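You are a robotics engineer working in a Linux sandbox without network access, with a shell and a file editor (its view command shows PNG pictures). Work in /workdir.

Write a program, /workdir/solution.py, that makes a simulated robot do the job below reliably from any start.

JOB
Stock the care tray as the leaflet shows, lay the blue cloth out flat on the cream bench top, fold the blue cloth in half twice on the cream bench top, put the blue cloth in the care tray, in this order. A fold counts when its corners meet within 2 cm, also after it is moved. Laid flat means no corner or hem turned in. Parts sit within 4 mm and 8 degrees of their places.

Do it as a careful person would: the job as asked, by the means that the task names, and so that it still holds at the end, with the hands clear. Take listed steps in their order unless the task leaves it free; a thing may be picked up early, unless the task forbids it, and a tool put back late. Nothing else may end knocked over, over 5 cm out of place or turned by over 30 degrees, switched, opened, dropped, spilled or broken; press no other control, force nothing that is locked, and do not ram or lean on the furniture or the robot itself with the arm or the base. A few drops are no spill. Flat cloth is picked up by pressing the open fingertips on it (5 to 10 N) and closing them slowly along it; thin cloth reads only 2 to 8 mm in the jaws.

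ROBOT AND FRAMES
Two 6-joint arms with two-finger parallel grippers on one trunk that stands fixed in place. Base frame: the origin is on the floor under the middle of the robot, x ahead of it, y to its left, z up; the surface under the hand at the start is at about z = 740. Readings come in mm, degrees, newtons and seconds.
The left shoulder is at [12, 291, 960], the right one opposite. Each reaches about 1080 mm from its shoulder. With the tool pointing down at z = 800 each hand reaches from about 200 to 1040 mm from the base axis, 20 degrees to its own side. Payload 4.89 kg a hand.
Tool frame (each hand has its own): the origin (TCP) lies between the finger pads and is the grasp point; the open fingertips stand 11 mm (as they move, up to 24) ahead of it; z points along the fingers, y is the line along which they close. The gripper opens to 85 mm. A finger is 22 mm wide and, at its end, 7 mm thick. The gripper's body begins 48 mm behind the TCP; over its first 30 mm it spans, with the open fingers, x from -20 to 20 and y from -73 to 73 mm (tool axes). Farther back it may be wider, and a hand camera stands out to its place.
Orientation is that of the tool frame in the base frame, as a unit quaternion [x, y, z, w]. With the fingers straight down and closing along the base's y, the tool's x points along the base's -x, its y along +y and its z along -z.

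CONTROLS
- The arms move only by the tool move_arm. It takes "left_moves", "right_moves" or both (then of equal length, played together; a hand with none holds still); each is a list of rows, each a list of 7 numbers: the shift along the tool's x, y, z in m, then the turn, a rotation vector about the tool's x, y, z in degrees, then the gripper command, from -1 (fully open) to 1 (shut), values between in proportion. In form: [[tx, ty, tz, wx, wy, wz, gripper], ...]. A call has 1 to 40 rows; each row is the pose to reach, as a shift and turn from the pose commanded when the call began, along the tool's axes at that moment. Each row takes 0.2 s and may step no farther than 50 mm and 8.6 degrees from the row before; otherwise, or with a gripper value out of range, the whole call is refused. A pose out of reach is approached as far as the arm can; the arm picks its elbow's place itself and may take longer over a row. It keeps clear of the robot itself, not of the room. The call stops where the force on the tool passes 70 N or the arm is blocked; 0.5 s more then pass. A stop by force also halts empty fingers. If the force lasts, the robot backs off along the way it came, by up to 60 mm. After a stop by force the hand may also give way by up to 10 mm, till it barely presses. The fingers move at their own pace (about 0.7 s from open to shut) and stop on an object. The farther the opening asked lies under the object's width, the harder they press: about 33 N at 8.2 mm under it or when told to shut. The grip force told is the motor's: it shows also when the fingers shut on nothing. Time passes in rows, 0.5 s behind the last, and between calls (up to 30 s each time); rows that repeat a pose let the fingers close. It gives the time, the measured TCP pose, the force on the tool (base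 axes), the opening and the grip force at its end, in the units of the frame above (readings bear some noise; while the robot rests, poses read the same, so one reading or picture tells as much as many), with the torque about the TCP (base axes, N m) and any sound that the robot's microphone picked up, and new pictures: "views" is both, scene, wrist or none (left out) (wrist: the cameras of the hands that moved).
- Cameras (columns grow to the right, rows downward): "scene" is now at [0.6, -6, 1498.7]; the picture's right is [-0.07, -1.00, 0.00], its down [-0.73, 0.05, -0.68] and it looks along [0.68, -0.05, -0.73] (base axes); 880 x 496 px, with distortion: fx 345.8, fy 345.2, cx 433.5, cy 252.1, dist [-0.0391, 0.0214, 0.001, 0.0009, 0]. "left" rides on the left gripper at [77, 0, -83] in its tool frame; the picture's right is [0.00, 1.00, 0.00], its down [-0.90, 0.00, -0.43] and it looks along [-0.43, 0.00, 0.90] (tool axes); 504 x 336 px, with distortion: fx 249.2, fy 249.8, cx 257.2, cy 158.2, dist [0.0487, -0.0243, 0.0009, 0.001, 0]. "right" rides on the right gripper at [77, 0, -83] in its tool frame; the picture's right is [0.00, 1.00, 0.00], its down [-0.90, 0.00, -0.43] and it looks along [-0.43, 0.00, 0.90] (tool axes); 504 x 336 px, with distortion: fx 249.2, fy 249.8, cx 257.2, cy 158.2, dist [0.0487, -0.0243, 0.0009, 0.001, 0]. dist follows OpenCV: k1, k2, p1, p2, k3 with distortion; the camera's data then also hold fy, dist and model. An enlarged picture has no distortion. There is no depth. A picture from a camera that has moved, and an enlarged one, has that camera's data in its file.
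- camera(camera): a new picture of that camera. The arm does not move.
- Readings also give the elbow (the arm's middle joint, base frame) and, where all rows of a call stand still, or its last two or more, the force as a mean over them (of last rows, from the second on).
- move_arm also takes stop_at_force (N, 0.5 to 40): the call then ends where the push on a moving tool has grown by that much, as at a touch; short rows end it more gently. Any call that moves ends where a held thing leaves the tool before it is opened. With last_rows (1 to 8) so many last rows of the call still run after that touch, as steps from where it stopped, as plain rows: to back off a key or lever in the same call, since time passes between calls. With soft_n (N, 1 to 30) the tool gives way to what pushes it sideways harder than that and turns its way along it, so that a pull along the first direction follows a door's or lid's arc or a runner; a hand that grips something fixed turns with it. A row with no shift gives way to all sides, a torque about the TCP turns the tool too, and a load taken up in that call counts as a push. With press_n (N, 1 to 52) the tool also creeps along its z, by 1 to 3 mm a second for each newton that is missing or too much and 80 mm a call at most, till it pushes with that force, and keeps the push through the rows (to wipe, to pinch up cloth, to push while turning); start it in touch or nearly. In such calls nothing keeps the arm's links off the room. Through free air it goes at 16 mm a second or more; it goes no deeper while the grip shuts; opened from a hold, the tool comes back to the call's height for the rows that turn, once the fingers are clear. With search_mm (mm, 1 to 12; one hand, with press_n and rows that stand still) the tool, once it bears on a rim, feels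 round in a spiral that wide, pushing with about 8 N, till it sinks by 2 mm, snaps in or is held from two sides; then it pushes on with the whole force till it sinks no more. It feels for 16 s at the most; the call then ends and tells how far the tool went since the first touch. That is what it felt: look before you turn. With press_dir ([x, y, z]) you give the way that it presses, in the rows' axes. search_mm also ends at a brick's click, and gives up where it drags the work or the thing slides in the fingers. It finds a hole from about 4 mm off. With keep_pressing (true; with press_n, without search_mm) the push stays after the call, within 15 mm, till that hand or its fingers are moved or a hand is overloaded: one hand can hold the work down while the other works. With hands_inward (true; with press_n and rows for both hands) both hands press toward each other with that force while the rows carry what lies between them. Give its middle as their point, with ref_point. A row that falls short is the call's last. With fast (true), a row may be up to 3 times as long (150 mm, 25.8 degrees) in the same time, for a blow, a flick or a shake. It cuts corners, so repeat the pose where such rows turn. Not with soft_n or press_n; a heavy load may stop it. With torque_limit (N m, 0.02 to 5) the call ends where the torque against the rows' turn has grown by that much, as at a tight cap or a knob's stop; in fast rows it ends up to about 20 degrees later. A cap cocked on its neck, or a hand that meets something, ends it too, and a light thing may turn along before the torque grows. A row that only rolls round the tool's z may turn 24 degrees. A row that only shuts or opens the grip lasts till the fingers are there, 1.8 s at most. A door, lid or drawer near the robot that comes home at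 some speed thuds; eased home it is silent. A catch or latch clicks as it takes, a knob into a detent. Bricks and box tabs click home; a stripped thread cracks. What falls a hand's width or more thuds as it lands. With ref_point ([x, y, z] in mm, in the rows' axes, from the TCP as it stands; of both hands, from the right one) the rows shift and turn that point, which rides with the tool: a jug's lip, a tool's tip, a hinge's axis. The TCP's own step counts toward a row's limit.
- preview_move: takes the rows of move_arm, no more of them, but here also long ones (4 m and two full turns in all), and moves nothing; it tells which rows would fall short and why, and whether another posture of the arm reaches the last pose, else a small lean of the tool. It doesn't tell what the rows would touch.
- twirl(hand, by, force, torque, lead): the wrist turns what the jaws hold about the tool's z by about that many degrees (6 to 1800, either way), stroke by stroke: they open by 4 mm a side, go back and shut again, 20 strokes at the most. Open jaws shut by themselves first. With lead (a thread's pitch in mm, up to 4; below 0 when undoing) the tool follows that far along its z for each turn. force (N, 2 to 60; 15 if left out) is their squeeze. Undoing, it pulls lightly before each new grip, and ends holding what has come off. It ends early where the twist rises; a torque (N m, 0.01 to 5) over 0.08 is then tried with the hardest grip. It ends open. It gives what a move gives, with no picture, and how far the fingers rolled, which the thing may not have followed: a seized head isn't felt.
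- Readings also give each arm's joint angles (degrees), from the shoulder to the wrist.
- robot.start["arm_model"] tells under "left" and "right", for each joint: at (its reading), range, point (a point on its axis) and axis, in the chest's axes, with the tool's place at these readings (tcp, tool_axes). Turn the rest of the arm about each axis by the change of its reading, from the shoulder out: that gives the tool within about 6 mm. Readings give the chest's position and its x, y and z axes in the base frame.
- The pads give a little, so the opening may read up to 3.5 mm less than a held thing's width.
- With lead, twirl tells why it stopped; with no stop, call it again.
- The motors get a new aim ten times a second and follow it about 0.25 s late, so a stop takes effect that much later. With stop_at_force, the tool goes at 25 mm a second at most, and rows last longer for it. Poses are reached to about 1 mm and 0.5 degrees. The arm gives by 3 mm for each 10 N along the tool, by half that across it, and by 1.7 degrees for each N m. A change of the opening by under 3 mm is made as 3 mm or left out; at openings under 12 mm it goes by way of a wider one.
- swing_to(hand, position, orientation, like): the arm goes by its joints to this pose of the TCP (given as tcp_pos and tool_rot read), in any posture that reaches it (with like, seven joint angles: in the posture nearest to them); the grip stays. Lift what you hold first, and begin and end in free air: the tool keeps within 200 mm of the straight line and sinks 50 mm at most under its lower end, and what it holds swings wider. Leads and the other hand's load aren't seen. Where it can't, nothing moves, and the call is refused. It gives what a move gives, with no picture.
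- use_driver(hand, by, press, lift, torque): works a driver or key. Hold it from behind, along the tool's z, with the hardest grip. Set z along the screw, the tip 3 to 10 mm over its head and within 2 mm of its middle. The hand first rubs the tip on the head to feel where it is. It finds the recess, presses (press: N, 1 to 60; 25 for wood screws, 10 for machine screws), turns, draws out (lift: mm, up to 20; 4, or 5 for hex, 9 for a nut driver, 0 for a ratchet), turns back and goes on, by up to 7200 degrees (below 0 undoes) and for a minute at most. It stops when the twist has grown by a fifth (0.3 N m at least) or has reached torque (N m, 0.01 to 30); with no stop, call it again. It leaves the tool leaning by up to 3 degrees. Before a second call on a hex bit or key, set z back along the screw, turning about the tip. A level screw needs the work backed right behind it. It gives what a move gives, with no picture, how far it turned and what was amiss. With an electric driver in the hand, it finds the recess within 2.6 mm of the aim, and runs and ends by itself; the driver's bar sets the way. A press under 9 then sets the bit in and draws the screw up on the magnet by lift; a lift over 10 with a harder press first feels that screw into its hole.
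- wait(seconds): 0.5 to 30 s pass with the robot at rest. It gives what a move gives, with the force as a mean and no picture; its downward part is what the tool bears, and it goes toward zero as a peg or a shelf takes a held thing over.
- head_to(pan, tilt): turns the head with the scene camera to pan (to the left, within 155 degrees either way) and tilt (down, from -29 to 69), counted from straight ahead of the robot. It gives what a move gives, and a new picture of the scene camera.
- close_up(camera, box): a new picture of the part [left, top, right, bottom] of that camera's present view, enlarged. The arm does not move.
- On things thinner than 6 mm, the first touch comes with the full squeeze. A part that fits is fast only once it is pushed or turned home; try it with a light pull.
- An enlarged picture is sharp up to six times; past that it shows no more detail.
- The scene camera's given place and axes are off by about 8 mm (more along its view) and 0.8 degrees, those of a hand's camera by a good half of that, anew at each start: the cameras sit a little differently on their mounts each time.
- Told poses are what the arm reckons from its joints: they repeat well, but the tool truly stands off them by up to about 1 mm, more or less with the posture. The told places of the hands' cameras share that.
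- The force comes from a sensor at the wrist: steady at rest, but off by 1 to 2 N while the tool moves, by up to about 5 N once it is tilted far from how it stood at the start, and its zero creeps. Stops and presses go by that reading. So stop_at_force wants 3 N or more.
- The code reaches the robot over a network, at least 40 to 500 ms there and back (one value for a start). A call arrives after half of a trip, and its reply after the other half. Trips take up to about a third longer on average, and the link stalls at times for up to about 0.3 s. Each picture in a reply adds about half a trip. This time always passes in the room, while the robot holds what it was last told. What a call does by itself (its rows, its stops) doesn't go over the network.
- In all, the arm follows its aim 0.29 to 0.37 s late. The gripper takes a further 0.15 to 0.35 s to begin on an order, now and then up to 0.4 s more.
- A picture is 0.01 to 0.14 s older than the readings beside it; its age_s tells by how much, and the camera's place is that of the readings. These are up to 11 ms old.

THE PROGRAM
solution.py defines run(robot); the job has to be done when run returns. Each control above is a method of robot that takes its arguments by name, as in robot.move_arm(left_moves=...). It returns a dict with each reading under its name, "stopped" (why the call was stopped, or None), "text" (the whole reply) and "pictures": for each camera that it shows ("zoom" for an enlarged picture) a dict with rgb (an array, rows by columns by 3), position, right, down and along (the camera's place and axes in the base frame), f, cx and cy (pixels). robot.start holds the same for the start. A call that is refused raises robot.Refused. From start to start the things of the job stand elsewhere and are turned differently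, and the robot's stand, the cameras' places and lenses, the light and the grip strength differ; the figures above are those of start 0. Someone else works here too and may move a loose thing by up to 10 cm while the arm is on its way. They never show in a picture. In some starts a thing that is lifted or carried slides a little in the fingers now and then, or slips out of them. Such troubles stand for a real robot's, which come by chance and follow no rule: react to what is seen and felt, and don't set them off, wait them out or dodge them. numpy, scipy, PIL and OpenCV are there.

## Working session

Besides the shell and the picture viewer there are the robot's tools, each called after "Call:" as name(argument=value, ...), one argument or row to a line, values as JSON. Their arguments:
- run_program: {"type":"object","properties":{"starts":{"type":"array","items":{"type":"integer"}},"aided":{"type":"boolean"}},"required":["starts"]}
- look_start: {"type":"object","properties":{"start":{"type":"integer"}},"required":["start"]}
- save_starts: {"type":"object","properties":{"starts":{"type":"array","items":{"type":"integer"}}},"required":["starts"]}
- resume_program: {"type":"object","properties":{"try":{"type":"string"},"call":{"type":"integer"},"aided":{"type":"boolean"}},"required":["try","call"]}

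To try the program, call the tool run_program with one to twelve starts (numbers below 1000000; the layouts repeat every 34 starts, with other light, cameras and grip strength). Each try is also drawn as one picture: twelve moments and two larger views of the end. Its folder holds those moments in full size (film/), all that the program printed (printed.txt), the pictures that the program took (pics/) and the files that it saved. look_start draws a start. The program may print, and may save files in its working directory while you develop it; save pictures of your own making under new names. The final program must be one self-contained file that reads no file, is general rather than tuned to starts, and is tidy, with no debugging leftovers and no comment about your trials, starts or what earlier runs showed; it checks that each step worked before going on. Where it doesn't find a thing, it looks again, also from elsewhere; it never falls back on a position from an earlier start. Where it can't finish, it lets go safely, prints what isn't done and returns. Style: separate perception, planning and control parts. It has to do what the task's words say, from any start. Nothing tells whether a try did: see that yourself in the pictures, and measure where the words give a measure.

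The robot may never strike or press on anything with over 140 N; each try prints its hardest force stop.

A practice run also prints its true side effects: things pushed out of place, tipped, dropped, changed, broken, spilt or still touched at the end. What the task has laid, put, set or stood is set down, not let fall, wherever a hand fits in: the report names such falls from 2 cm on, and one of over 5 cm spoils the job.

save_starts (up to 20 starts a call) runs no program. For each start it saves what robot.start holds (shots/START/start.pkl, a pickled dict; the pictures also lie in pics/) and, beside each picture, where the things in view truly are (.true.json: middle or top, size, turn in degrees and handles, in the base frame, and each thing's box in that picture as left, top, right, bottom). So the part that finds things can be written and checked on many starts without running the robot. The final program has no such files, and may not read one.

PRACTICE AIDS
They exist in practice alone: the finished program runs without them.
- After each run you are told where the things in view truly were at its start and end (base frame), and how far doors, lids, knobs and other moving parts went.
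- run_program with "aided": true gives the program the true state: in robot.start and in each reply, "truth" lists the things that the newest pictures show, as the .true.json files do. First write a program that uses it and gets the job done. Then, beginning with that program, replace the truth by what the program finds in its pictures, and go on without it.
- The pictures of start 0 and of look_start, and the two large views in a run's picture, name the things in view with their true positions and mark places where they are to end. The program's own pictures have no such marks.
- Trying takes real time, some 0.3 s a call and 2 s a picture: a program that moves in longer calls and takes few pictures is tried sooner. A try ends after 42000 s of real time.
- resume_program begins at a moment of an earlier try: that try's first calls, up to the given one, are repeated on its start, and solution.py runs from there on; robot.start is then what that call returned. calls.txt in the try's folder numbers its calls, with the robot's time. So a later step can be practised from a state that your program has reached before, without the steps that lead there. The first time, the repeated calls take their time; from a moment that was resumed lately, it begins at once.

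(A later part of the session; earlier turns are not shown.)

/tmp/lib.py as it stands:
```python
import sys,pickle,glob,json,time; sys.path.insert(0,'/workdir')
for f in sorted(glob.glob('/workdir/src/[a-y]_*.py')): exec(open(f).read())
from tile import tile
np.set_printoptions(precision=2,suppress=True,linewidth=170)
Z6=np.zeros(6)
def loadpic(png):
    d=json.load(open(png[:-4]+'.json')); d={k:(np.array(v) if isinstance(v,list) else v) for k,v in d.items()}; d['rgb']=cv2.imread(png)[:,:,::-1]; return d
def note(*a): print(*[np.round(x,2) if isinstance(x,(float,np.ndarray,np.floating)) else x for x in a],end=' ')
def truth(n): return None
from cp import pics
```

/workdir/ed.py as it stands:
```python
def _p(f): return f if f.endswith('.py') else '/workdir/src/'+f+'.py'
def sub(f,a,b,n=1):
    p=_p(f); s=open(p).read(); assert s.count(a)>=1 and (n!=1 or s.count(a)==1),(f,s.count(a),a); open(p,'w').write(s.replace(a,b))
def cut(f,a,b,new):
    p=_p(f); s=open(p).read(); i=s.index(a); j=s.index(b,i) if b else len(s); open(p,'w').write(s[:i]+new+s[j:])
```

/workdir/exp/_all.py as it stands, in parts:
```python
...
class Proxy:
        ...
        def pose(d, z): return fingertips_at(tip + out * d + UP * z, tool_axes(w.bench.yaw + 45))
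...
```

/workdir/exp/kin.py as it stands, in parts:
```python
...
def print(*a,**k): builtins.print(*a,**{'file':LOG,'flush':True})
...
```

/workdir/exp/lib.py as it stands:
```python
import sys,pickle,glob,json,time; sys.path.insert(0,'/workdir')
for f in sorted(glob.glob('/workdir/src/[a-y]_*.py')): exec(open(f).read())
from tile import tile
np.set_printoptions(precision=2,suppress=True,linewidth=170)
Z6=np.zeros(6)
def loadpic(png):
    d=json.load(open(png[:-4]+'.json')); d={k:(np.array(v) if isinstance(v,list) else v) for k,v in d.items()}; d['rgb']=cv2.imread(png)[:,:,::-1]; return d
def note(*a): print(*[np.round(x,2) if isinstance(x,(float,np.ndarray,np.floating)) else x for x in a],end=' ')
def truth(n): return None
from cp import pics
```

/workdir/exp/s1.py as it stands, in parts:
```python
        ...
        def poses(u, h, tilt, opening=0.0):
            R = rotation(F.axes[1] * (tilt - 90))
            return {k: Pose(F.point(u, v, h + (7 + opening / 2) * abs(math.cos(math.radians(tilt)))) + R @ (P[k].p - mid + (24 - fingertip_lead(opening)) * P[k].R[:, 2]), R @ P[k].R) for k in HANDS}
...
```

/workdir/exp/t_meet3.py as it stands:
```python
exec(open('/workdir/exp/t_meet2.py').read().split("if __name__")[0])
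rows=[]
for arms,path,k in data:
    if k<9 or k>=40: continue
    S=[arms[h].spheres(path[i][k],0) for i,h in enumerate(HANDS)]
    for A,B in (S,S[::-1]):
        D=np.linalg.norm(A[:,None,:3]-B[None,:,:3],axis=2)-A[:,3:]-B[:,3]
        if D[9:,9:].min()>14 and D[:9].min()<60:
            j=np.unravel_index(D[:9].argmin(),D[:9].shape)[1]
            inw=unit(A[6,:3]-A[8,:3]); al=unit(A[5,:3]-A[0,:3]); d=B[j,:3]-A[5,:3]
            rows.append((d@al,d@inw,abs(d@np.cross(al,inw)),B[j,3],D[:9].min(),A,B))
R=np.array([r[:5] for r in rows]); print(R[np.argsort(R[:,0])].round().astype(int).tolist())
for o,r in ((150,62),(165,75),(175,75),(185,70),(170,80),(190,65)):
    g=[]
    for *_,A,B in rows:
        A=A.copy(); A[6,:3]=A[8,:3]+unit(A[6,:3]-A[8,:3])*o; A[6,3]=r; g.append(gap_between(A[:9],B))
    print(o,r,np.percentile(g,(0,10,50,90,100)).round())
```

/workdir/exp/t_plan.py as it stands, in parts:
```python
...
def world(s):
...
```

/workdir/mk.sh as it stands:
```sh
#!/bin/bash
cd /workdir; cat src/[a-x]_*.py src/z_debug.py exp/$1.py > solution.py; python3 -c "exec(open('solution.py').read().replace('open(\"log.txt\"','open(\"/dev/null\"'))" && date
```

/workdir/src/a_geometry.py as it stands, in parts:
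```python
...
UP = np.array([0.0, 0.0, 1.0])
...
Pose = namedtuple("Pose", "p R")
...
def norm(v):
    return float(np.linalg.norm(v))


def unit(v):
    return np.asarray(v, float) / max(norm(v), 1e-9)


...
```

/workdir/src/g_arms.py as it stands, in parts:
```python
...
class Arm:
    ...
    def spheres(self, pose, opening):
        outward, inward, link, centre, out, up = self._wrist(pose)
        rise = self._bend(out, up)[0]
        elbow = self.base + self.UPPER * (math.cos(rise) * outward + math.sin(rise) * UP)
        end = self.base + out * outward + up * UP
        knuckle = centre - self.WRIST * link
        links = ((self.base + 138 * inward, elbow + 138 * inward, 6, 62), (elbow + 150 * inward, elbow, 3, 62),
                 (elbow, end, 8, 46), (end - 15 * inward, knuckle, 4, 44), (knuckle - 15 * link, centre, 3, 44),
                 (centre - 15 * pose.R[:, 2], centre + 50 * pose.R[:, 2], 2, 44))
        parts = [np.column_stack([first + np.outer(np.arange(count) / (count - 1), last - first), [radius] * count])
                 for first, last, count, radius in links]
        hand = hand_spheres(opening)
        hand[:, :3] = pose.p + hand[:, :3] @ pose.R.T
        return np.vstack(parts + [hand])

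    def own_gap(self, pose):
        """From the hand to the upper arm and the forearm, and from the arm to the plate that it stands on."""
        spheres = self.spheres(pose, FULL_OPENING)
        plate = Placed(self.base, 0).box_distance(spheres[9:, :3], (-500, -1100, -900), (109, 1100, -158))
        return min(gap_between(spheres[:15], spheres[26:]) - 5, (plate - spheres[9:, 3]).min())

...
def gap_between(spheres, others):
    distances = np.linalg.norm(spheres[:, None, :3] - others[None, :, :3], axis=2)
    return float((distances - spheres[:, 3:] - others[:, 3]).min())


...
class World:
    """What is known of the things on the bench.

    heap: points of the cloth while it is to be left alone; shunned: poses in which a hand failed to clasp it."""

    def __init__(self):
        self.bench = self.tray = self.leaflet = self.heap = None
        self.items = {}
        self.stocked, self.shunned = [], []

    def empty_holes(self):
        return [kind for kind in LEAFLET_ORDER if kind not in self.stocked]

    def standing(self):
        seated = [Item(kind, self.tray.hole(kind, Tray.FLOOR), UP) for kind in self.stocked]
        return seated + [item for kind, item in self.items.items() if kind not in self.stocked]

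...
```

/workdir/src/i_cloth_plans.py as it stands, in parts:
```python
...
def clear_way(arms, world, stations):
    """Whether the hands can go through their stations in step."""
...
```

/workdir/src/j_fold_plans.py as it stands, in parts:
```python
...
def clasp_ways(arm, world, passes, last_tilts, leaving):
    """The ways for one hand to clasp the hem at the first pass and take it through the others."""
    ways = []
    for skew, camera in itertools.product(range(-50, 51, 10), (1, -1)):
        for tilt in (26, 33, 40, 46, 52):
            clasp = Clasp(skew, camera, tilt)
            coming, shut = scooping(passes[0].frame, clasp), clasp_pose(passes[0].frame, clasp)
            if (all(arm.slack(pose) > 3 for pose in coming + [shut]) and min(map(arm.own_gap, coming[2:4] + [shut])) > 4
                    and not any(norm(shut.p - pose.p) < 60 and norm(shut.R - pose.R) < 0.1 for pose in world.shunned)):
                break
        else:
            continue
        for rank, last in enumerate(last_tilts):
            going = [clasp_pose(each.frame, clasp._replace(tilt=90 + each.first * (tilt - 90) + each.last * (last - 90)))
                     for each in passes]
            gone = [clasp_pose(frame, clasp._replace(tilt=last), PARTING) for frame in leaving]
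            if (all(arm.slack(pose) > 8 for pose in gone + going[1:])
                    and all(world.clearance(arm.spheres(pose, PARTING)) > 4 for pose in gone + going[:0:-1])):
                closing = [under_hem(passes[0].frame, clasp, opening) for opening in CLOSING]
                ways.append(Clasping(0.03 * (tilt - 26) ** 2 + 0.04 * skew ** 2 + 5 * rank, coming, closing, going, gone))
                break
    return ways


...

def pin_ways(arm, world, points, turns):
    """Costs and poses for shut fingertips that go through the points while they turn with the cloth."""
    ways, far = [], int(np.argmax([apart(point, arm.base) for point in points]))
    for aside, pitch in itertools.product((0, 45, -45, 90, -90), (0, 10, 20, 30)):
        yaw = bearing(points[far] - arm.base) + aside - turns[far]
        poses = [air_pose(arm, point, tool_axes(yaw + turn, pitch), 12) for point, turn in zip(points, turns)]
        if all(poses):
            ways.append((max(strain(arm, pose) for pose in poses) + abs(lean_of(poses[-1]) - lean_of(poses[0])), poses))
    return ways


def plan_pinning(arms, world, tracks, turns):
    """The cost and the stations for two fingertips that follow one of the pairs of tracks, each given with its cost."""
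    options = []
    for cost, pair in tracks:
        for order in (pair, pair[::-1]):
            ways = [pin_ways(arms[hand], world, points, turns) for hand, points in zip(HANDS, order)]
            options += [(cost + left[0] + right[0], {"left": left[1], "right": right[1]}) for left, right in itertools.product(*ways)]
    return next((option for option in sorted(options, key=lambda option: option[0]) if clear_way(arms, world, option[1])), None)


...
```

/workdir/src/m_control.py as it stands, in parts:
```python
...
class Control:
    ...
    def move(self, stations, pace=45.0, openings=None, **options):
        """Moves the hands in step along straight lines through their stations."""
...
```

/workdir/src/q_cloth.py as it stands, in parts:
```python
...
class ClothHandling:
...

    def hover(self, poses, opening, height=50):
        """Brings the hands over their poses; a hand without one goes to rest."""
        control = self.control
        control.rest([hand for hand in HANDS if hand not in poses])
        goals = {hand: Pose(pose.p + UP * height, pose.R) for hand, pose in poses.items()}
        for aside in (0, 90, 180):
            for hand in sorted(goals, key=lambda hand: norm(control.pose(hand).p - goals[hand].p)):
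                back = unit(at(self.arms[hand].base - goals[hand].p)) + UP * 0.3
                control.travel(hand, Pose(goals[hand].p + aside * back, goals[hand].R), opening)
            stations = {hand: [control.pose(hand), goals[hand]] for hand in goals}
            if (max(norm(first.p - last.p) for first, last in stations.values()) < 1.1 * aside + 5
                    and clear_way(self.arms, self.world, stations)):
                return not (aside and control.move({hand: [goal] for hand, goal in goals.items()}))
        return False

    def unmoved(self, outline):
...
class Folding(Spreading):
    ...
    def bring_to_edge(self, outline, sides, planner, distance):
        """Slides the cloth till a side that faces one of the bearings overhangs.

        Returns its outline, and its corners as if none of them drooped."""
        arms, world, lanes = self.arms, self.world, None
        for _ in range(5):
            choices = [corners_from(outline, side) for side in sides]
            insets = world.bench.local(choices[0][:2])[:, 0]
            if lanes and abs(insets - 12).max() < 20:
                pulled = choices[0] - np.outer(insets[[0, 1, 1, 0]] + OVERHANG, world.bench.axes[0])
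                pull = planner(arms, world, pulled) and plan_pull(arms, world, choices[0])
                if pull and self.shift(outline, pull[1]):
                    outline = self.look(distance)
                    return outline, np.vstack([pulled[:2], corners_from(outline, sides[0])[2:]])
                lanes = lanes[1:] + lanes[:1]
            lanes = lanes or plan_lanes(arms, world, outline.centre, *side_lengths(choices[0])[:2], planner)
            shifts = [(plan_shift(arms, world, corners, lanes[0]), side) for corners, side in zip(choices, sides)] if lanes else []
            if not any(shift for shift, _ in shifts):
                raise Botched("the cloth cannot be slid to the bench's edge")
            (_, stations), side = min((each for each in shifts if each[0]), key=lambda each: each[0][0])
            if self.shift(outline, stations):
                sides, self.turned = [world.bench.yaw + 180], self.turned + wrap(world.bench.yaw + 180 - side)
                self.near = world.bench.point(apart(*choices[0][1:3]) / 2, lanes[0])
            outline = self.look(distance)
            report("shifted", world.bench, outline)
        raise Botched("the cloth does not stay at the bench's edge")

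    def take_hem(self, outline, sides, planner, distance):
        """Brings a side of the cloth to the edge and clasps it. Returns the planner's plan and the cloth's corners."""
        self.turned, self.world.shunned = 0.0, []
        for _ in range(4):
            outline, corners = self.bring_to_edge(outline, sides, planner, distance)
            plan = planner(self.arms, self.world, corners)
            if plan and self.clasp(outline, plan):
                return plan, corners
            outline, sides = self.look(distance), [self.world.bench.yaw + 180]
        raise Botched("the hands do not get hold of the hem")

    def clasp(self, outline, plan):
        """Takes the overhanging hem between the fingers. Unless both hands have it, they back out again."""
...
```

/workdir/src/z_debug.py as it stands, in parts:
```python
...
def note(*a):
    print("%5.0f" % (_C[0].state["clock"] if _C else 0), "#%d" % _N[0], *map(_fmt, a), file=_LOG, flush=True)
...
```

View /workdir/v/a.png

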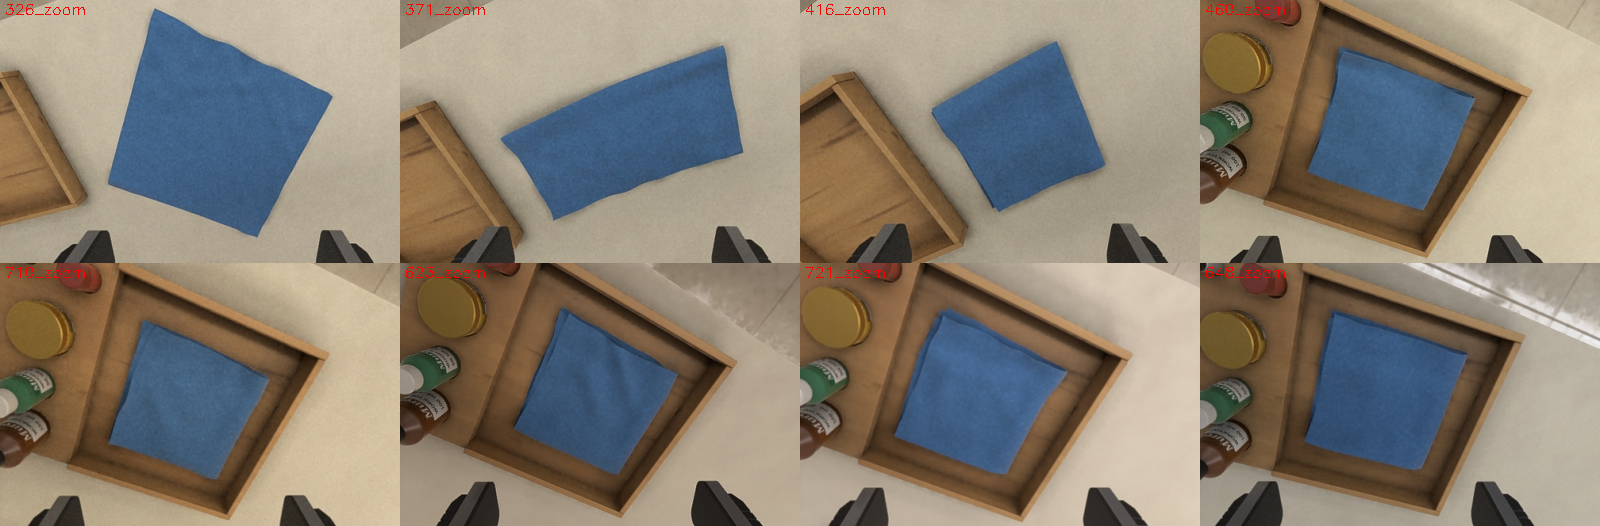

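```bash
cd /workdir && cat >> exp/t_meet3.py <<'E'
print()
for o,r,u,ur in ((150,88,138,62),(160,88,150,64),(160,92,155,66),(155,95,155,66)):
    g=[]
    for *_,A,B in rows:
        A=A.copy(); inw=unit(A[6,:3]-A[8,:3]); A[6,:3]=A[8,:3]+inw*o; A[6,3]=r; A[:6,:3]+=inw*(u-138); A[:6,3]=ur; g.append(gap_between(A[:9],B))
    print(o,r,u,ur,np.percentile(g,(0,10,50,90,100)).round())
E
python3 exp/t_meet3.py | tail -4; cat src/i_cloth_plans.py; sed -n 62,82p src/m_control.py
```

```text
150 88 138 62 [-28. -17.  -2.  19.  31.]
160 88 150 64 [-36. -27.  -8.  10.  21.]
160 92 155 66 [-43. -32. -12.   5.  15.]
155 95 155 66 [-43. -32. -12.   4.  15.]


PINCH_OPENING = 44.0
HALF = CLOTH_SIDE / 2
UPRIGHT = (0, 8, -8, 16, -16, 24, -24, 32, -32)

# How cloth is moved. profile: its way down, as how far before the end and how high the fingertips are;
# twists: by how much a hand's yaw may differ from the best one; pitches: those that a hand may take.
Style = namedtuple("Style", "profile opening twists pitches")
TRAIL = Style(((440, 395), (390, 350), (35, 22)), 48.0, (0, 30, -30, 60, -60, 90), UPRIGHT)
SPREAD = Style(((345, 275), (275, 215), (30, 21)), PINCH_OPENING, (0, 20, -20, 45, -45, 70, -70), UPRIGHT)


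def fingertips_at(point, axes, opening=0.0):
    """The pose whose fingertips are over the point, with their lowest edge at its height."""
    lead, lean = fingertip_lead(opening), axes[2, 0]
    middle = (lead - 4) * axes[:, 2] - 4 * np.clip(lean * 10, -1, 1) * axes[:, 0]
    lowest = 11 * abs(lean) + (opening / 2 + 7) * abs(axes[2, 1]) - lead * axes[2, 2]
    return Pose(at(point - middle, point[2] + lowest), axes)


def pinch_pose(arm, world, point, yaw, opening=PINCH_OPENING, pitches=UPRIGHT):
    """Both fingertips level at the point, with the first of the pitches that the arm allows. None if none does."""
    for pitch in pitches:
        pose = fingertips_at(point, tool_axes(yaw, pitch), opening)
        if (min(arm.slack(pose), arm.slack(Pose(pose.p + UP * 50, pose.R))) > 8
                and world.clearance(arm.spheres(pose, opening)) > 4):
            return pose
    return None


def air_pose(arm, point, axes, most=44):
    """The fingertips at the point, with these axes or leaning farther outward."""
    for lean in range(0, most + 1, 4):
        pose = fingertips_at(point, leaned(axes, bearing(point - arm.base), lean) if lean else axes)
        if arm.slack(pose) > 8:
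            return pose
    return None


def lean_of(pose):
    return math.degrees(math.acos(min(1.0, -pose.R[2, 2])))


def things_margin(world, points):
    return np.minimum(world.tray.footprint_distance(points), world.distance(points + UP * 15))


def clear_way(arms, world, stations):
    """Whether the hands can go through their stations in step."""
    def clear(poses):
        spheres = [arms[hand].spheres(pose, 20.0) for hand, pose in zip(stations, poses)]
        return ((len(spheres) == 1 or gap_between(*spheres) > 8) and min(map(world.clearance, spheres)) > 3
                and min(arms[hand].slack(pose) for hand, pose in zip(stations, poses)) > 1)

    def between(hand):
        return (pose for leg in zip(stations[hand], stations[hand][1:]) for pose in arms[hand].between(*leg, 5)[:-1])

    return (all(map(all, stations.values())) and all(map(clear, zip(*stations.values())))
            and all(map(clear, zip(*map(between, stations)))))


def laying(arms, world, holds, ends, toward, profile):
    """Stations that lift held cloth and lay it down, moving toward a bearing. None if there is no way.

    holds: the hands' present poses; ends: the last places of their fingertips, with their axes there."""
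    stations, back, top = {}, heading(toward + 180), profile[0][1]
    starts = {hand: at(end.p + back * profile[0][0], BENCH_Z + top) for hand, end in ends.items()}
    route = np.mean([np.linspace(holds[hand].p, starts[hand], 5) for hand in ends], 0)
    crossing = world.tray.footprint_distance(route).min() < 10
    for hand, end in ends.items():
        arm, now = arms[hand], holds[hand]
        if crossing:
            rise = [air_pose(arm, at(now.p, BENCH_Z + top + 110), now.R),
                    air_pose(arm, at(now.p + 2 * starts[hand], 3 * (BENCH_Z + top + 110)) / 3, end.R)]
        else:
            rise = [air_pose(arm, at((2 * now.p + starts[hand]) / 3, max(now.p[2], BENCH_Z + 0.75 * top)), now.R)]
        down = [air_pose(arm, end.p + back * before + UP * height, end.R) for before, height in profile]
        stations[hand] = [now] + rise + down + [fingertips_at(end.p + UP * 2, end.R)]
    return stations if clear_way(arms, world, stations) else None


def strain(arm, pose):
    return lean_of(pose) + 0.03 * abs(wrap(yaw_of(pose.R) - arm.facing(pose)))


def hand_ways(arm, world, pinch, end, style):
    """Costs, pinching poses and ends for one hand, the best first; it may face into the cloth or away from it."""
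    ways = []
    for twist, turn in itertools.product(style.twists, (0, 180)) if world.bench.inset(pinch.point) > 10 else ():
        hold = pinch_pose(arm, world, pinch.point, pinch.inward + twist + turn, style.opening, style.pitches)
        for slip in style.twists if hold else ():
            last = pinch_pose(arm, world, end.point, end.inward + twist + turn + slip, style.opening, style.pitches)
            if last:
                cost = strain(arm, hold) + strain(arm, last) + 0.6 * (abs(twist) + abs(slip)) + 0.02 * turn
                ways.append((cost, hold, Pose(end.point, last.R)))
                break
    return sorted(ways, key=lambda way: way[0])[:4]


def plan_lay(arms, world, pinches, ends, toward, style):
    """The best way to pinch the cloth and lay it down: its cost and the hands' stations, or None."""
    ways = itertools.product(*(hand_ways(arms[hand], world, pinches[hand], ends[hand], style) for hand in pinches))
    for chosen in sorted(ways, key=lambda chosen: sum(way[0] for way in chosen)):
        costs, holds, lasts = (dict(zip(pinches, each)) for each in zip(*chosen))
        stations = laying(arms, world, holds, lasts, toward, style.profile)
        if stations:
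            return sum(costs.values()), stations
    return None


def free_margin(world, points):
    """How far the points are from the bench's edges and from all things on it."""
    return np.minimum(world.bench.inset(points), things_margin(world, points))


def stretch_for(arm, points, yaw):
    """A cost that grows where the arm has to lean to pinch at the points with this yaw."""
    reach = (points - arm.base) * (1, 1, 0)
    distance = np.linalg.norm(reach, axis=-1)
    return 0.02 * distance + 0.3 * np.maximum(distance - 870, 0) / np.maximum(abs(reach @ heading(yaw)) / distance, 0.2)


def hem_ends(site, way, span=CLOTH_SIDE - 24):
    """Where the hands end when they lay the cloth on the site moving along its u (way 1) or against it (-1)."""
    return {hand: Pinch(site.point(way * (HALF - 12), side * span / 2), site.yaw + bearing((-way, -side)))
            for hand, side in (("left", 1), ("right", -1))}


def plan_site(arms, world):
    """Where to spread the cloth: a square whose left side the left hand reaches, and its right side the right one."""
    centres = Plan.around(world.tray.centre, 560, BENCH_Z, 12.0).points.reshape(-1, 3)
    centres = centres[free_margin(world, centres) > HALF]
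    border = np.array([(u, v, 0) for u in (-1, -0.5, 0, 0.5, 1) for v in (-1, -0.5, 0, 0.5, 1) if max(abs(u), abs(v)) == 1])
    run_up = np.array([(u, v, 0) for u in (-1.3, 1.3) for v in (-1, 0, 1)])
    options = []
    for yaw in world.bench.yaw + np.arange(-60, 61, 7.5):
        axes = Placed((0, 0, 0), yaw).axes * HALF
        margin = np.minimum(free_margin(world, centres[:, None] + border @ axes).min(1),
                            things_margin(world, centres[:, None] + run_up @ axes).min(1) + 15)
        cost = 1.2 * np.maximum(55 - margin, 0) + 0.05 * abs(yaw) + sum(
            stretch_for(arms[hand], centres + np.array([way, side, 0]) @ axes, yaw + bearing((way, side)))
            for hand, side in (("left", 1), ("right", -1)) for way in (1, -1))
        options += [(cost[i], Placed(centres[i], yaw)) for i in np.flatnonzero(margin > 12)]
    for _, site in sorted(options, key=lambda option: option[0])[:120]:
        if all(plan_lay(arms, world, hem_ends(site, way), hem_ends(site, way), site.yaw + 90 - 90 * way,
                        SPREAD._replace(twists=(0,))) for way in (1, -1)):
            return site
    return None


def trail_lines(arms, world, site):
    """Ends and bearings for trailing the cloth so that one hand gets at its tip and the other at its sides."""
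    ends = Plan.around(site.centre, 300, BENCH_Z, 20.0).points.reshape(-1, 3)
    shape = np.array([(0, 0, 0), (-270, -90, 0), (-270, 90, 0), (-400, 0, 0), (-140, -50, 0), (-140, 50, 0)])
    options = []
    for toward in site.yaw + np.r_[-150:-29:15, 30:151:15]:
        points = ends[:, None] + shape @ Placed((0, 0, 0), toward).axes
        margin = free_margin(world, points).min(1)
        hand = "right" if wrap(toward - site.yaw) < 0 else "left"
        cost = (1.2 * np.maximum(55 - margin, 0) + stretch_for(arms[hand], ends, toward)
                + stretch_for(arms[OTHER[hand]], points[:, 1], toward + 70)
                + stretch_for(arms[OTHER[hand]], points[:, 2], toward - 70) + 0.1 * abs(abs(wrap(toward - site.yaw)) - 90)
                + 0.03 * np.linalg.norm(points[:, 4:].mean(1) - site.centre, axis=1))
        best = np.argmin(np.where(margin > 10, cost, 1e6))
        if margin[best] > 10:
            options.append((cost[best], ends[best], toward))
    return [option[1:] for option in sorted(options, key=lambda option: option[0])]


def bite(world, tip, depth=17.0):
    point = at(tip.point, BENCH_Z) + heading(tip.inward) * depth
    return Pinch(point + UP * world.tray.support(point), tip.inward)


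def plan_trail(arms, world, lines, pinch):
    """Stations for one hand that pinches the cloth and trails it out, or None."""
    for end, toward in lines[:6]:
        plans = [plan_lay(arms, world, {hand: pinch}, {hand: Pinch(end, toward + 180)}, toward, TRAIL) for hand in HANDS]
        if any(plans):
            return min(filter(None, plans), key=lambda plan: plan[0])[1]
    return None


def plan_trail_on(arms, world, lines, hand, now):
    """Stations for a hand that holds the cloth already, or None."""
    for (end, toward), twist in itertools.product(lines, (0, 45, -45, 90, -90, 180)):
        last = pinch_pose(arms[hand], world, end, yaw_of(now.R) + twist)
        stations = last and laying(arms, world, {hand: now}, {hand: Pose(end, last.R)}, toward, TRAIL.profile)
        if stations:
            return stations
    return None


def plan_spread(arms, world, site, outline, tips):
    """Stations for both hands that take the cloth by two tips and lay it on the site, or None."""
    plans = []
    for left, right in (tips, tips[::-1]):
        across = left.point - right.point
        way = 1 if cross(across, outline.centre - right.point)[2] > 0 else -1
        pinches = {"left": bite(world, left), "right": bite(world, right)}
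        ends = hem_ends(site, way, min(apart(pinches["left"].point, pinches["right"].point) - 6, CLOTH_SIDE))
        turn = abs(wrap(bearing(across) - site.yaw - 90))
        plan = turn < 125 and plan_lay(arms, world, pinches, ends, site.yaw + 90 - 90 * way, SPREAD)
        if plan:
            plans.append((plan[0] + 0.1 * turn, plan[1]))
    return min(plans, key=lambda plan: plan[0])[1] if plans else None


# A place where the cloth was let go, and the belief that it is a corner.
Mark = namedtuple("Mark", "point belief")


def corner_beliefs(outline, marks):
    """For each tip, how likely it is a corner of the cloth, and whether the cloth was last held there."""
    beliefs = [max(np.interp(tip.angle, (70, 100, 112, 125, 148), (0.85, 0.7, 0.4, 0.15, 0.03)), tip.squareness)
               for tip in outline.tips]
    stale = [False] * len(beliefs)
    for mark in marks:
        distances = [apart(tip.point, mark.point) for tip in outline.tips]
        held, farthest = np.argmin(distances), np.argmax(distances)
        if distances[held] < 50:
            beliefs[held], stale[held] = max(mark.belief, outline.tips[held].squareness), True
        if len(marks) == 1:
            beliefs[farthest] = max(beliefs[farthest], 0.9)
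            beliefs[held] = 0.95 if distances[farthest] > 340 else min(beliefs[held], 0.3)
    return beliefs, stale


def choose_tips(outline, marks, missed, restart, rng):
    """What to take the cloth by next, the best first: two tips or one, each with the belief that it is a corner.

    missed: places where a pinch got nothing; restart: whether to let it hang from one tip in any case."""
    tips, (beliefs, stale) = list(outline.tips), corner_beliefs(outline, marks)
    heaped = outline.area < 0.3 * CLOTH_SIDE ** 2
    choices = [(0.1 * belief + 0.0002 * apart(tip.point, outline.centre) - 0.05 * stale[i], (i,))
               for i, (tip, belief) in enumerate(zip(tips, beliefs))]
    for i, j in () if heaped or restart else itertools.combinations(range(len(tips)), 2):
        span = apart(tips[i].point, tips[j].point)
        bulge = min(outline.bulge(tips[i], tips[j]), outline.bulge(tips[j], tips[i]))
        low, high = sorted((beliefs[i], beliefs[j]))
        hem = np.interp(span, (200, 270, 300, 320), (0.3, 1, 1, 0)) * np.interp(bulge, (12, 40), (1, 0.5))
        hem *= 0.7 + 0.3 * min(tips[i].squareness, tips[j].squareness)
        rough = np.interp(span, (170, 250, 340, 370), (0, 1, 1, 0)) * np.interp(bulge, (15, 60), (1, 0.8))
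        choices.append((high * (low * hem + 0.25 * (1 - low) * rough) * (0.3 if stale[i] and stale[j] else 1), (i, j)))
    if len(marks) == 1 and any(stale):
        head = stale.index(True)
        tail = max(tips, key=lambda tip: apart(tip.point, tips[head].point))
        # Hems near the tail of a trailed cloth lie beyond its side corners, which a pinch would crease.
        for tip in (outline.edge(tail.index + way * 80) for way in (1, -1)) if beliefs[head] > 0.9 else ():
            choices.append((np.interp(apart(tip.point, tips[head].point), (280, 330), (0.26, 0.36)), (head, len(tips))))
            tips, beliefs = tips + [tip], beliefs + [0.02]
    ranked = sorted(choices, key=lambda choice: -choice[0] * rng.uniform(0.93, 1.07) * 0.3 ** sum(
        apart(tips[i].point, place) < 30 for i in choice[1] for place in missed))
    others = [outline.edge(index) for index in rng.permutation(len(outline.points))[:12]]
    others += [others[0]._replace(point=outline.centre)]
    return [[(tips[i], beliefs[i]) for i in chosen] for merit, chosen in ranked if merit > 0] + [[(tip, 0.02)] for tip in others]


def square_on(first, last):
    """The two other corners of the flat cloth that lies to the left of the hem from first to last."""
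    hem = Placed((first + last) / 2, bearing(last - first))
    return hem.point(HALF, CLOTH_SIDE), hem.point(-HALF, CLOTH_SIDE)


def sliding_ways(arm, world, points):
    """Costs and poses for shut fingertips that slide through the points."""
    ways, far = [], max(points, key=lambda point: apart(point, arm.base))
    for turn in (0, 30, -30, 60, -60):
        pose = pinch_pose(arm, world, far, bearing(far - arm.base) + turn, 0.0)
        if pose:
            ways.append((strain(arm, pose) + 0.05 * apart(far, arm.base), [fingertips_at(point, pose.R) for point in points]))
    return sorted(ways, key=lambda way: way[0])[:2]


def plan_smoothing(arms, world, outline, side, pull):
    """Stations for two fingertips that draw the corners of one side out to a square and on by pull,
    and then skim out to their tips. Or None."""
    ears = [max(outline.bluntness(corner) - 2, 0) for corner in outline.corners()]
    corners = [corner + ear * unit(outline.whole_corner(corner) - corner) for corner, ear in zip(outline.corners(), ears)]
    goals = square_on(corners[(side + 2) % 4], corners[(side + 3) % 4])
    outward = bearing(goals[1] - goals[0]) - 90
    lines = []
    for i, goal, way in zip((side, (side + 1) % 4), goals, (-1, 1)):
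        tip = goal + heading(outward) * pull + heading(outward + 90 * way)
        if free_margin(world, tip) < 6:
            return None
        inward, depth = -heading(outward + 45 * way), max(25, 2 * ears[i] + 22)
        lines.append((corners[i] + inward * depth, tip + inward * depth, tip + inward * 6))
    options = []
    for order in (lines, lines[::-1]):
        for left, right in itertools.product(*(sliding_ways(arms[hand], world, line) for hand, line in zip(HANDS, order))):
            options.append((left[0] + right[0], {"left": left[1], "right": right[1]}))
    return next((stations for _, stations in sorted(options, key=lambda option: option[0])
                 if clear_way(arms, world, stations)), None)


def unsmoothed(corners, done):
    """For each corner, whether it belongs to none of the sides that face the bearings done."""
    return [all(abs(wrap(bearing(corner - corners.mean(0)) - each)) > 90 for each in done) for corner in corners]


def smoothing_order(corners, first, done):
    """The sides in the order in which to draw them. first: a place near the best one; done: bearings drawn so far."""
    def cost(side):
        a, b, c, d = rolled = np.roll(corners, -side, 0)
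        slack = CLOTH_SIDE - min(apart(a, d), apart(b, c), 2 * apart(a, b) - CLOTH_SIDE)
        repeats = sum(abs(wrap(bearing(b - a) - 90 - each)) < 40 for each in done)
        return (25 * repeats - slack - 8 * sum(unsmoothed(rolled, done)[:2])
                - 25 * (first is not None and apart((a + b) / 2, first) < 80))

    return sorted(range(4), key=cost)

    def move(self, stations, pace=45.0, openings=None, **options):
        """Moves the hands in step along straight lines through their stations."""
        paths = {hand: [self.pose(hand)] for hand in stations}
        for goals in zip(*stations.values()):
            count = max(self.arms[hand].steps_between(paths[hand][-1], goal, pace) for hand, goal in zip(stations, goals))
            for hand, goal in zip(stations, goals):
                paths[hand] += self.arms[hand].between(paths[hand][-1], goal, count)
        return self.play({hand: path[1:] for hand, path in paths.items()}, openings, **options)

    def lift(self, hands, height, pace=30.0):
        """Straight up, or as far as the arms reach."""
        goals = {}
        for hand in hands:
            now = self.pose(hand)
            poses = [Pose(now.p + UP * height * share, now.R) for share in (1.0, 0.75, 0.5, 0.25)]
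            goals[hand] = [next((pose for pose in poses if self.arms[hand].slack(pose) > 2), now)]
        return self.move(goals, pace)

    def grip(self, hands, opening, **options):
        return self.play({hand: [self.pose(hand)] for hand in hands}, dict.fromkeys(hands, opening), **options)
```

```bash
cd /workdir && python3 exp/t_plan.py 0 > v/plan_before.txt; python3 - <<'E'
from ed import *
sub('g_arms','''        links = ((self.base + 138 * inward, elbow + 138 * inward, 6, 62), (elbow + 150 * inward, elbow, 3, 62),
''','''        links = ((self.base + 152 * inward, elbow + 152 * inward, 6, 65), (elbow + 160 * inward, elbow, 3, (92, 62, 62)),
''')
sub('g_arms','''last - first), [radius] * count])''','''last - first), np.full(count, radius)])''')
sub('g_arms','gap_between(spheres[:15], spheres[26:]) - 5','gap_between(spheres[:15], spheres[26:]) - 3')
sub('g_arms','shunned: poses in which a hand failed to clasp it."""','shunned: poses from which a hand failed to get at it."""')
sub('g_arms','''    def standing(self):''','''    def shuns(self, pose):
        return any(norm(pose.p - other.p) < 60 and norm(pose.R - other.R) < 0.1 for other in self.shunned)

    def standing(self):''')
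sub('j_fold_plans','''not any(norm(shut.p - pose.p) < 60 and norm(shut.R - pose.R) < 0.1 for pose in world.shunned)):''','''not world.shuns(coming[0]) and not world.shuns(shut)):''')
sub('j_fold_plans','def pin_ways(arm, world, points, turns)','def pin_ways(arm, points, turns)')
sub('j_fold_plans','pin_ways(arms[hand], world, points, turns)','pin_ways(arms[hand], points, turns)')
sub('j_fold_plans','''    return next((option for option in sorted(options, key=lambda option: option[0]) if clear_way(arms, world, option[1])), None)''','''    return cheapest(arms, world, options)''')
sub('i_cloth_plans','''    return next((stations for _, stations in sorted(options, key=lambda option: option[0])
                 if clear_way(arms, world, stations)), None)''','''    best = cheapest(arms, world, options)
    return best and best[1]''')
sub('i_cloth_plans','''def laying(''','''def clear_start(arms, world, stations):
    """Whether the hands can hover over their first stations, and have not failed there before."""
    over = {hand: [Pose(poses[0].p + UP * HOVER, poses[0].R)] for hand, poses in stations.items()}
    return not any(world.shuns(poses[0]) for poses in stations.values()) and clear_way(arms, world, over)


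def cheapest(arms, world, options):
    """Of the options, each a cost and stations, the best one that the hands can begin and go through. Or None."""
    return next((option for option in sorted(options, key=lambda option: option[0])
                 if clear_start(arms, world, option[1]) and clear_way(arms, world, option[1])), None)


def laying(''')
sub('i_cloth_plans','''        if stations:
            return sum(costs''','''        if stations and clear_start(arms, world, stations):
            return sum(costs''')
sub('i_cloth_plans','PINCH_OPENING = 44.0\n','PINCH_OPENING, HOVER = 44.0, 50.0\n')
sub('i_cloth_plans','pose.p + UP * 50, pose.R','pose.p + UP * HOVER, pose.R')
sub('q_cloth','opening, height=50)','opening, height=HOVER)')
sub('q_cloth','''                return not (aside and control.move({hand: [goal] for hand, goal in goals.items()}))
        return False
''','''                if not (aside and control.move({hand: [goal] for hand, goal in goals.items()})):
                    return True
        self.world.shunned += poses.values()
        note("NOHOVER")
        return False
''')
sub('q_cloth','''        self.turned, self.world.shunned = 0.0, []
''','''        self.turned = 0.0
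''')
sub('q_cloth','''            if plan and self.clasp(outline, plan):
''','''            if plan and self.clasp(outline, plan):
                self.world.shunned = []
''')
sub('q_cloth','''            if not any(shift for shift, _ in shifts):
''','''            if not any(shift for shift, _ in shifts):
                world.shunned = []
''')
E
grep -n "HOVER" src/*.py | cut -c1-120; python3 exp/t_plan.py 0 > v/plan_after.txt; diff <(sed -E 's/ t[0-9]+\+[0-9]+//g' v/plan_before.txt) <(sed -E 's/ t[0-9]+\+[0-9]+//g' v/plan_after.txt) | grep '^[<>]' | sort -k2,2n -s
```

```text
src/i_cloth_plans.py:3:PINCH_OPENING, HOVER = 44.0, 50.0
src/i_cloth_plans.py:26:        if (min(arm.slack(pose), arm.slack(Pose(pose.p + UP * HOVER, pose.R))) > 8
src/i_cloth_plans.py:65:    over = {hand: [Pose(poses[0].p + UP * HOVER, poses[0].R)] for hand, poses in stations.items(
src/q_cloth.py:47:    def hover(self, poses, opening, height=HOVER):
src/q_cloth.py:62:        note("NOHOVER")
<  6 | n4 m46 sh22 c15 10/40 0/26 | n4 m47 sh23 c6 0/33 0/26 | n4 m47 sh33 c12 0/33 0/26
>  6 | n4 m46 sh32 c15 10/40 0/26 | n4 m47 sh23 c6 0/33 0/26 | n4 m47 sh33 c12 0/33 0/26
<  7 | n4 m42 sh16 c5 -0/33 10/26 | n4 m42 sh23 c4 -0/26 10/26 | n4 m48 sh33 c15 -10/26 -0/26
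>  7 | n4 m42 sh16 c5 -0/33 10/26 | n4 m42 sh23 c21 -20/33 10/26 | n4 m48 sh33 c23 -20/33 -0/26
<  8 | n4 m47 sh29 c9 10/33 10/26 | n4 m48 sh23 c4 -0/26 10/26 | n4 m48 sh33 c16 -10/33 -0/26
>  8 | n4 m47 sh29 c9 10/33 10/26 | n4 m48 sh23 c9 -10/33 10/26 | n4 m48 sh33 c16 -10/33 -0/26
<  9 | n4 m41 sh22 c19 10/40 10/26 | n4 m41 sh23 c10 0/33 10/26 | n4 m51 sh33 c13 0/33 0/26
>  9 | n4 m41 sh32 c19 10/40 10/26 | n4 m41 sh23 c10 0/33 10/26 | n4 m51 sh33 c13 0/33 0/26
< 11 | n4 m41 sh22 c53 30/40 0/40 | n4 m53 sh24 c26 10/46 10/33 | n4 m51 sh33 c33 10/46 10/33
> 11 | n4 m41 sh32 c53 30/40 0/40 | n4 m53 sh24 c26 10/46 10/33 | n4 m51 sh33 c33 10/46 10/33
< 12 | n4 m44 sh29 c10 10/33 -0/26 | n4 m45 sh23 c9 -0/26 10/26 | n4 m45 sh33 c55 -30/40 -0/26
> 12 | n4 m44 sh29 c10 10/33 -0/26 | n4 m45 sh23 c10 -10/33 -0/26 | n4 m45 sh33 c55 -30/40 -0/26
< 16 | n4 m31 sh22 c15 10/40 0/26 | n4 m43 sh24 c10 0/33 10/26 | n4 m43 sh33 c12 0/33 0/26
> 16 | n4 m31 sh32 c15 10/40 0/26 | n4 m43 sh24 c10 0/33 10/26 | n4 m43 sh33 c12 0/33 0/26
< 17 | n4 m26 sh22 c37 20/46 10/26 | n4 m39 sh34 c15 0/40 10/26 | n4 m50 sh40 c18 0/40 0/26
> 17 | n4 m26 sh32 c37 20/46 10/26 | n4 m39 sh34 c15 0/40 10/26 | n4 m50 sh40 c18 0/40 0/26
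< 23 | n4 m48 sh22 c15 10/40 0/26 | n4 m49 sh23 c6 0/33 0/26 | n4 m49 sh33 c11 0/33 0/26
> 23 | n4 m48 sh32 c15 10/40 0/26 | n4 m49 sh23 c6 0/33 0/26 | n4 m49 sh33 c11 0/33 0/26
< 25 | n4 m52 sh22 c19 10/40 10/26 | n4 m40 sh23 c10 0/33 10/26 | n4 m50 sh40 c13 0/33 0/26
> 25 | n4 m52 sh32 c19 10/40 10/26 | n4 m40 sh23 c10 0/33 10/26 | n4 m50 sh40 c13 0/33 0/26
< 27 | n4 m41 sh29 c36 20/40 10/26 | n4 m41 sh33 c20 0/40 10/26 | n4 m48 sh59 c25 10/40 10/26
> 27 | n4 m41 sh39 c36 20/40 10/26 | n4 m41 sh33 c20 0/40 10/26 | n4 m48 sh59 c25 10/40 10/26
< 28 | n4 m37 sh22 c21 10/46 0/26 | n4 m38 sh23 c6 0/33 0/26 | n4 m49 sh33 c13 0/33 0/26
> 28 | n4 m37 sh32 c21 10/46 0/26 | n4 m38 sh23 c6 0/33 0/26 | n4 m49 sh33 c13 0/33 0/26
< 30 | n4 m35 sh16 c12 -0/40 -0/40 | n4 m48 sh23 c11 -0/40 10/33 | n4 m49 sh33 c21 -0/40 10/33
> 30 | n4 m35 sh16 c12 -0/40 -0/40 | n4 m48 sh23 c15 -10/40 10/33 | n4 m49 sh33 c25 -10/40 10/33
< 31 | n4 m50 sh32 c11 0/40 0/26 | n4 m51 sh23 c9 0/26 10/26 | n4 m49 sh33 c16 0/26 10/26
> 31 | n4 m50 sh32 c11 0/40 0/26 | n4 m51 sh23 c9 0/26 10/26 | n4 m61 sh33 c16 0/26 10/26
```

```bash
cd /workdir && ./mk.sh w1
```

```text
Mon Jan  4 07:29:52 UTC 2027
```

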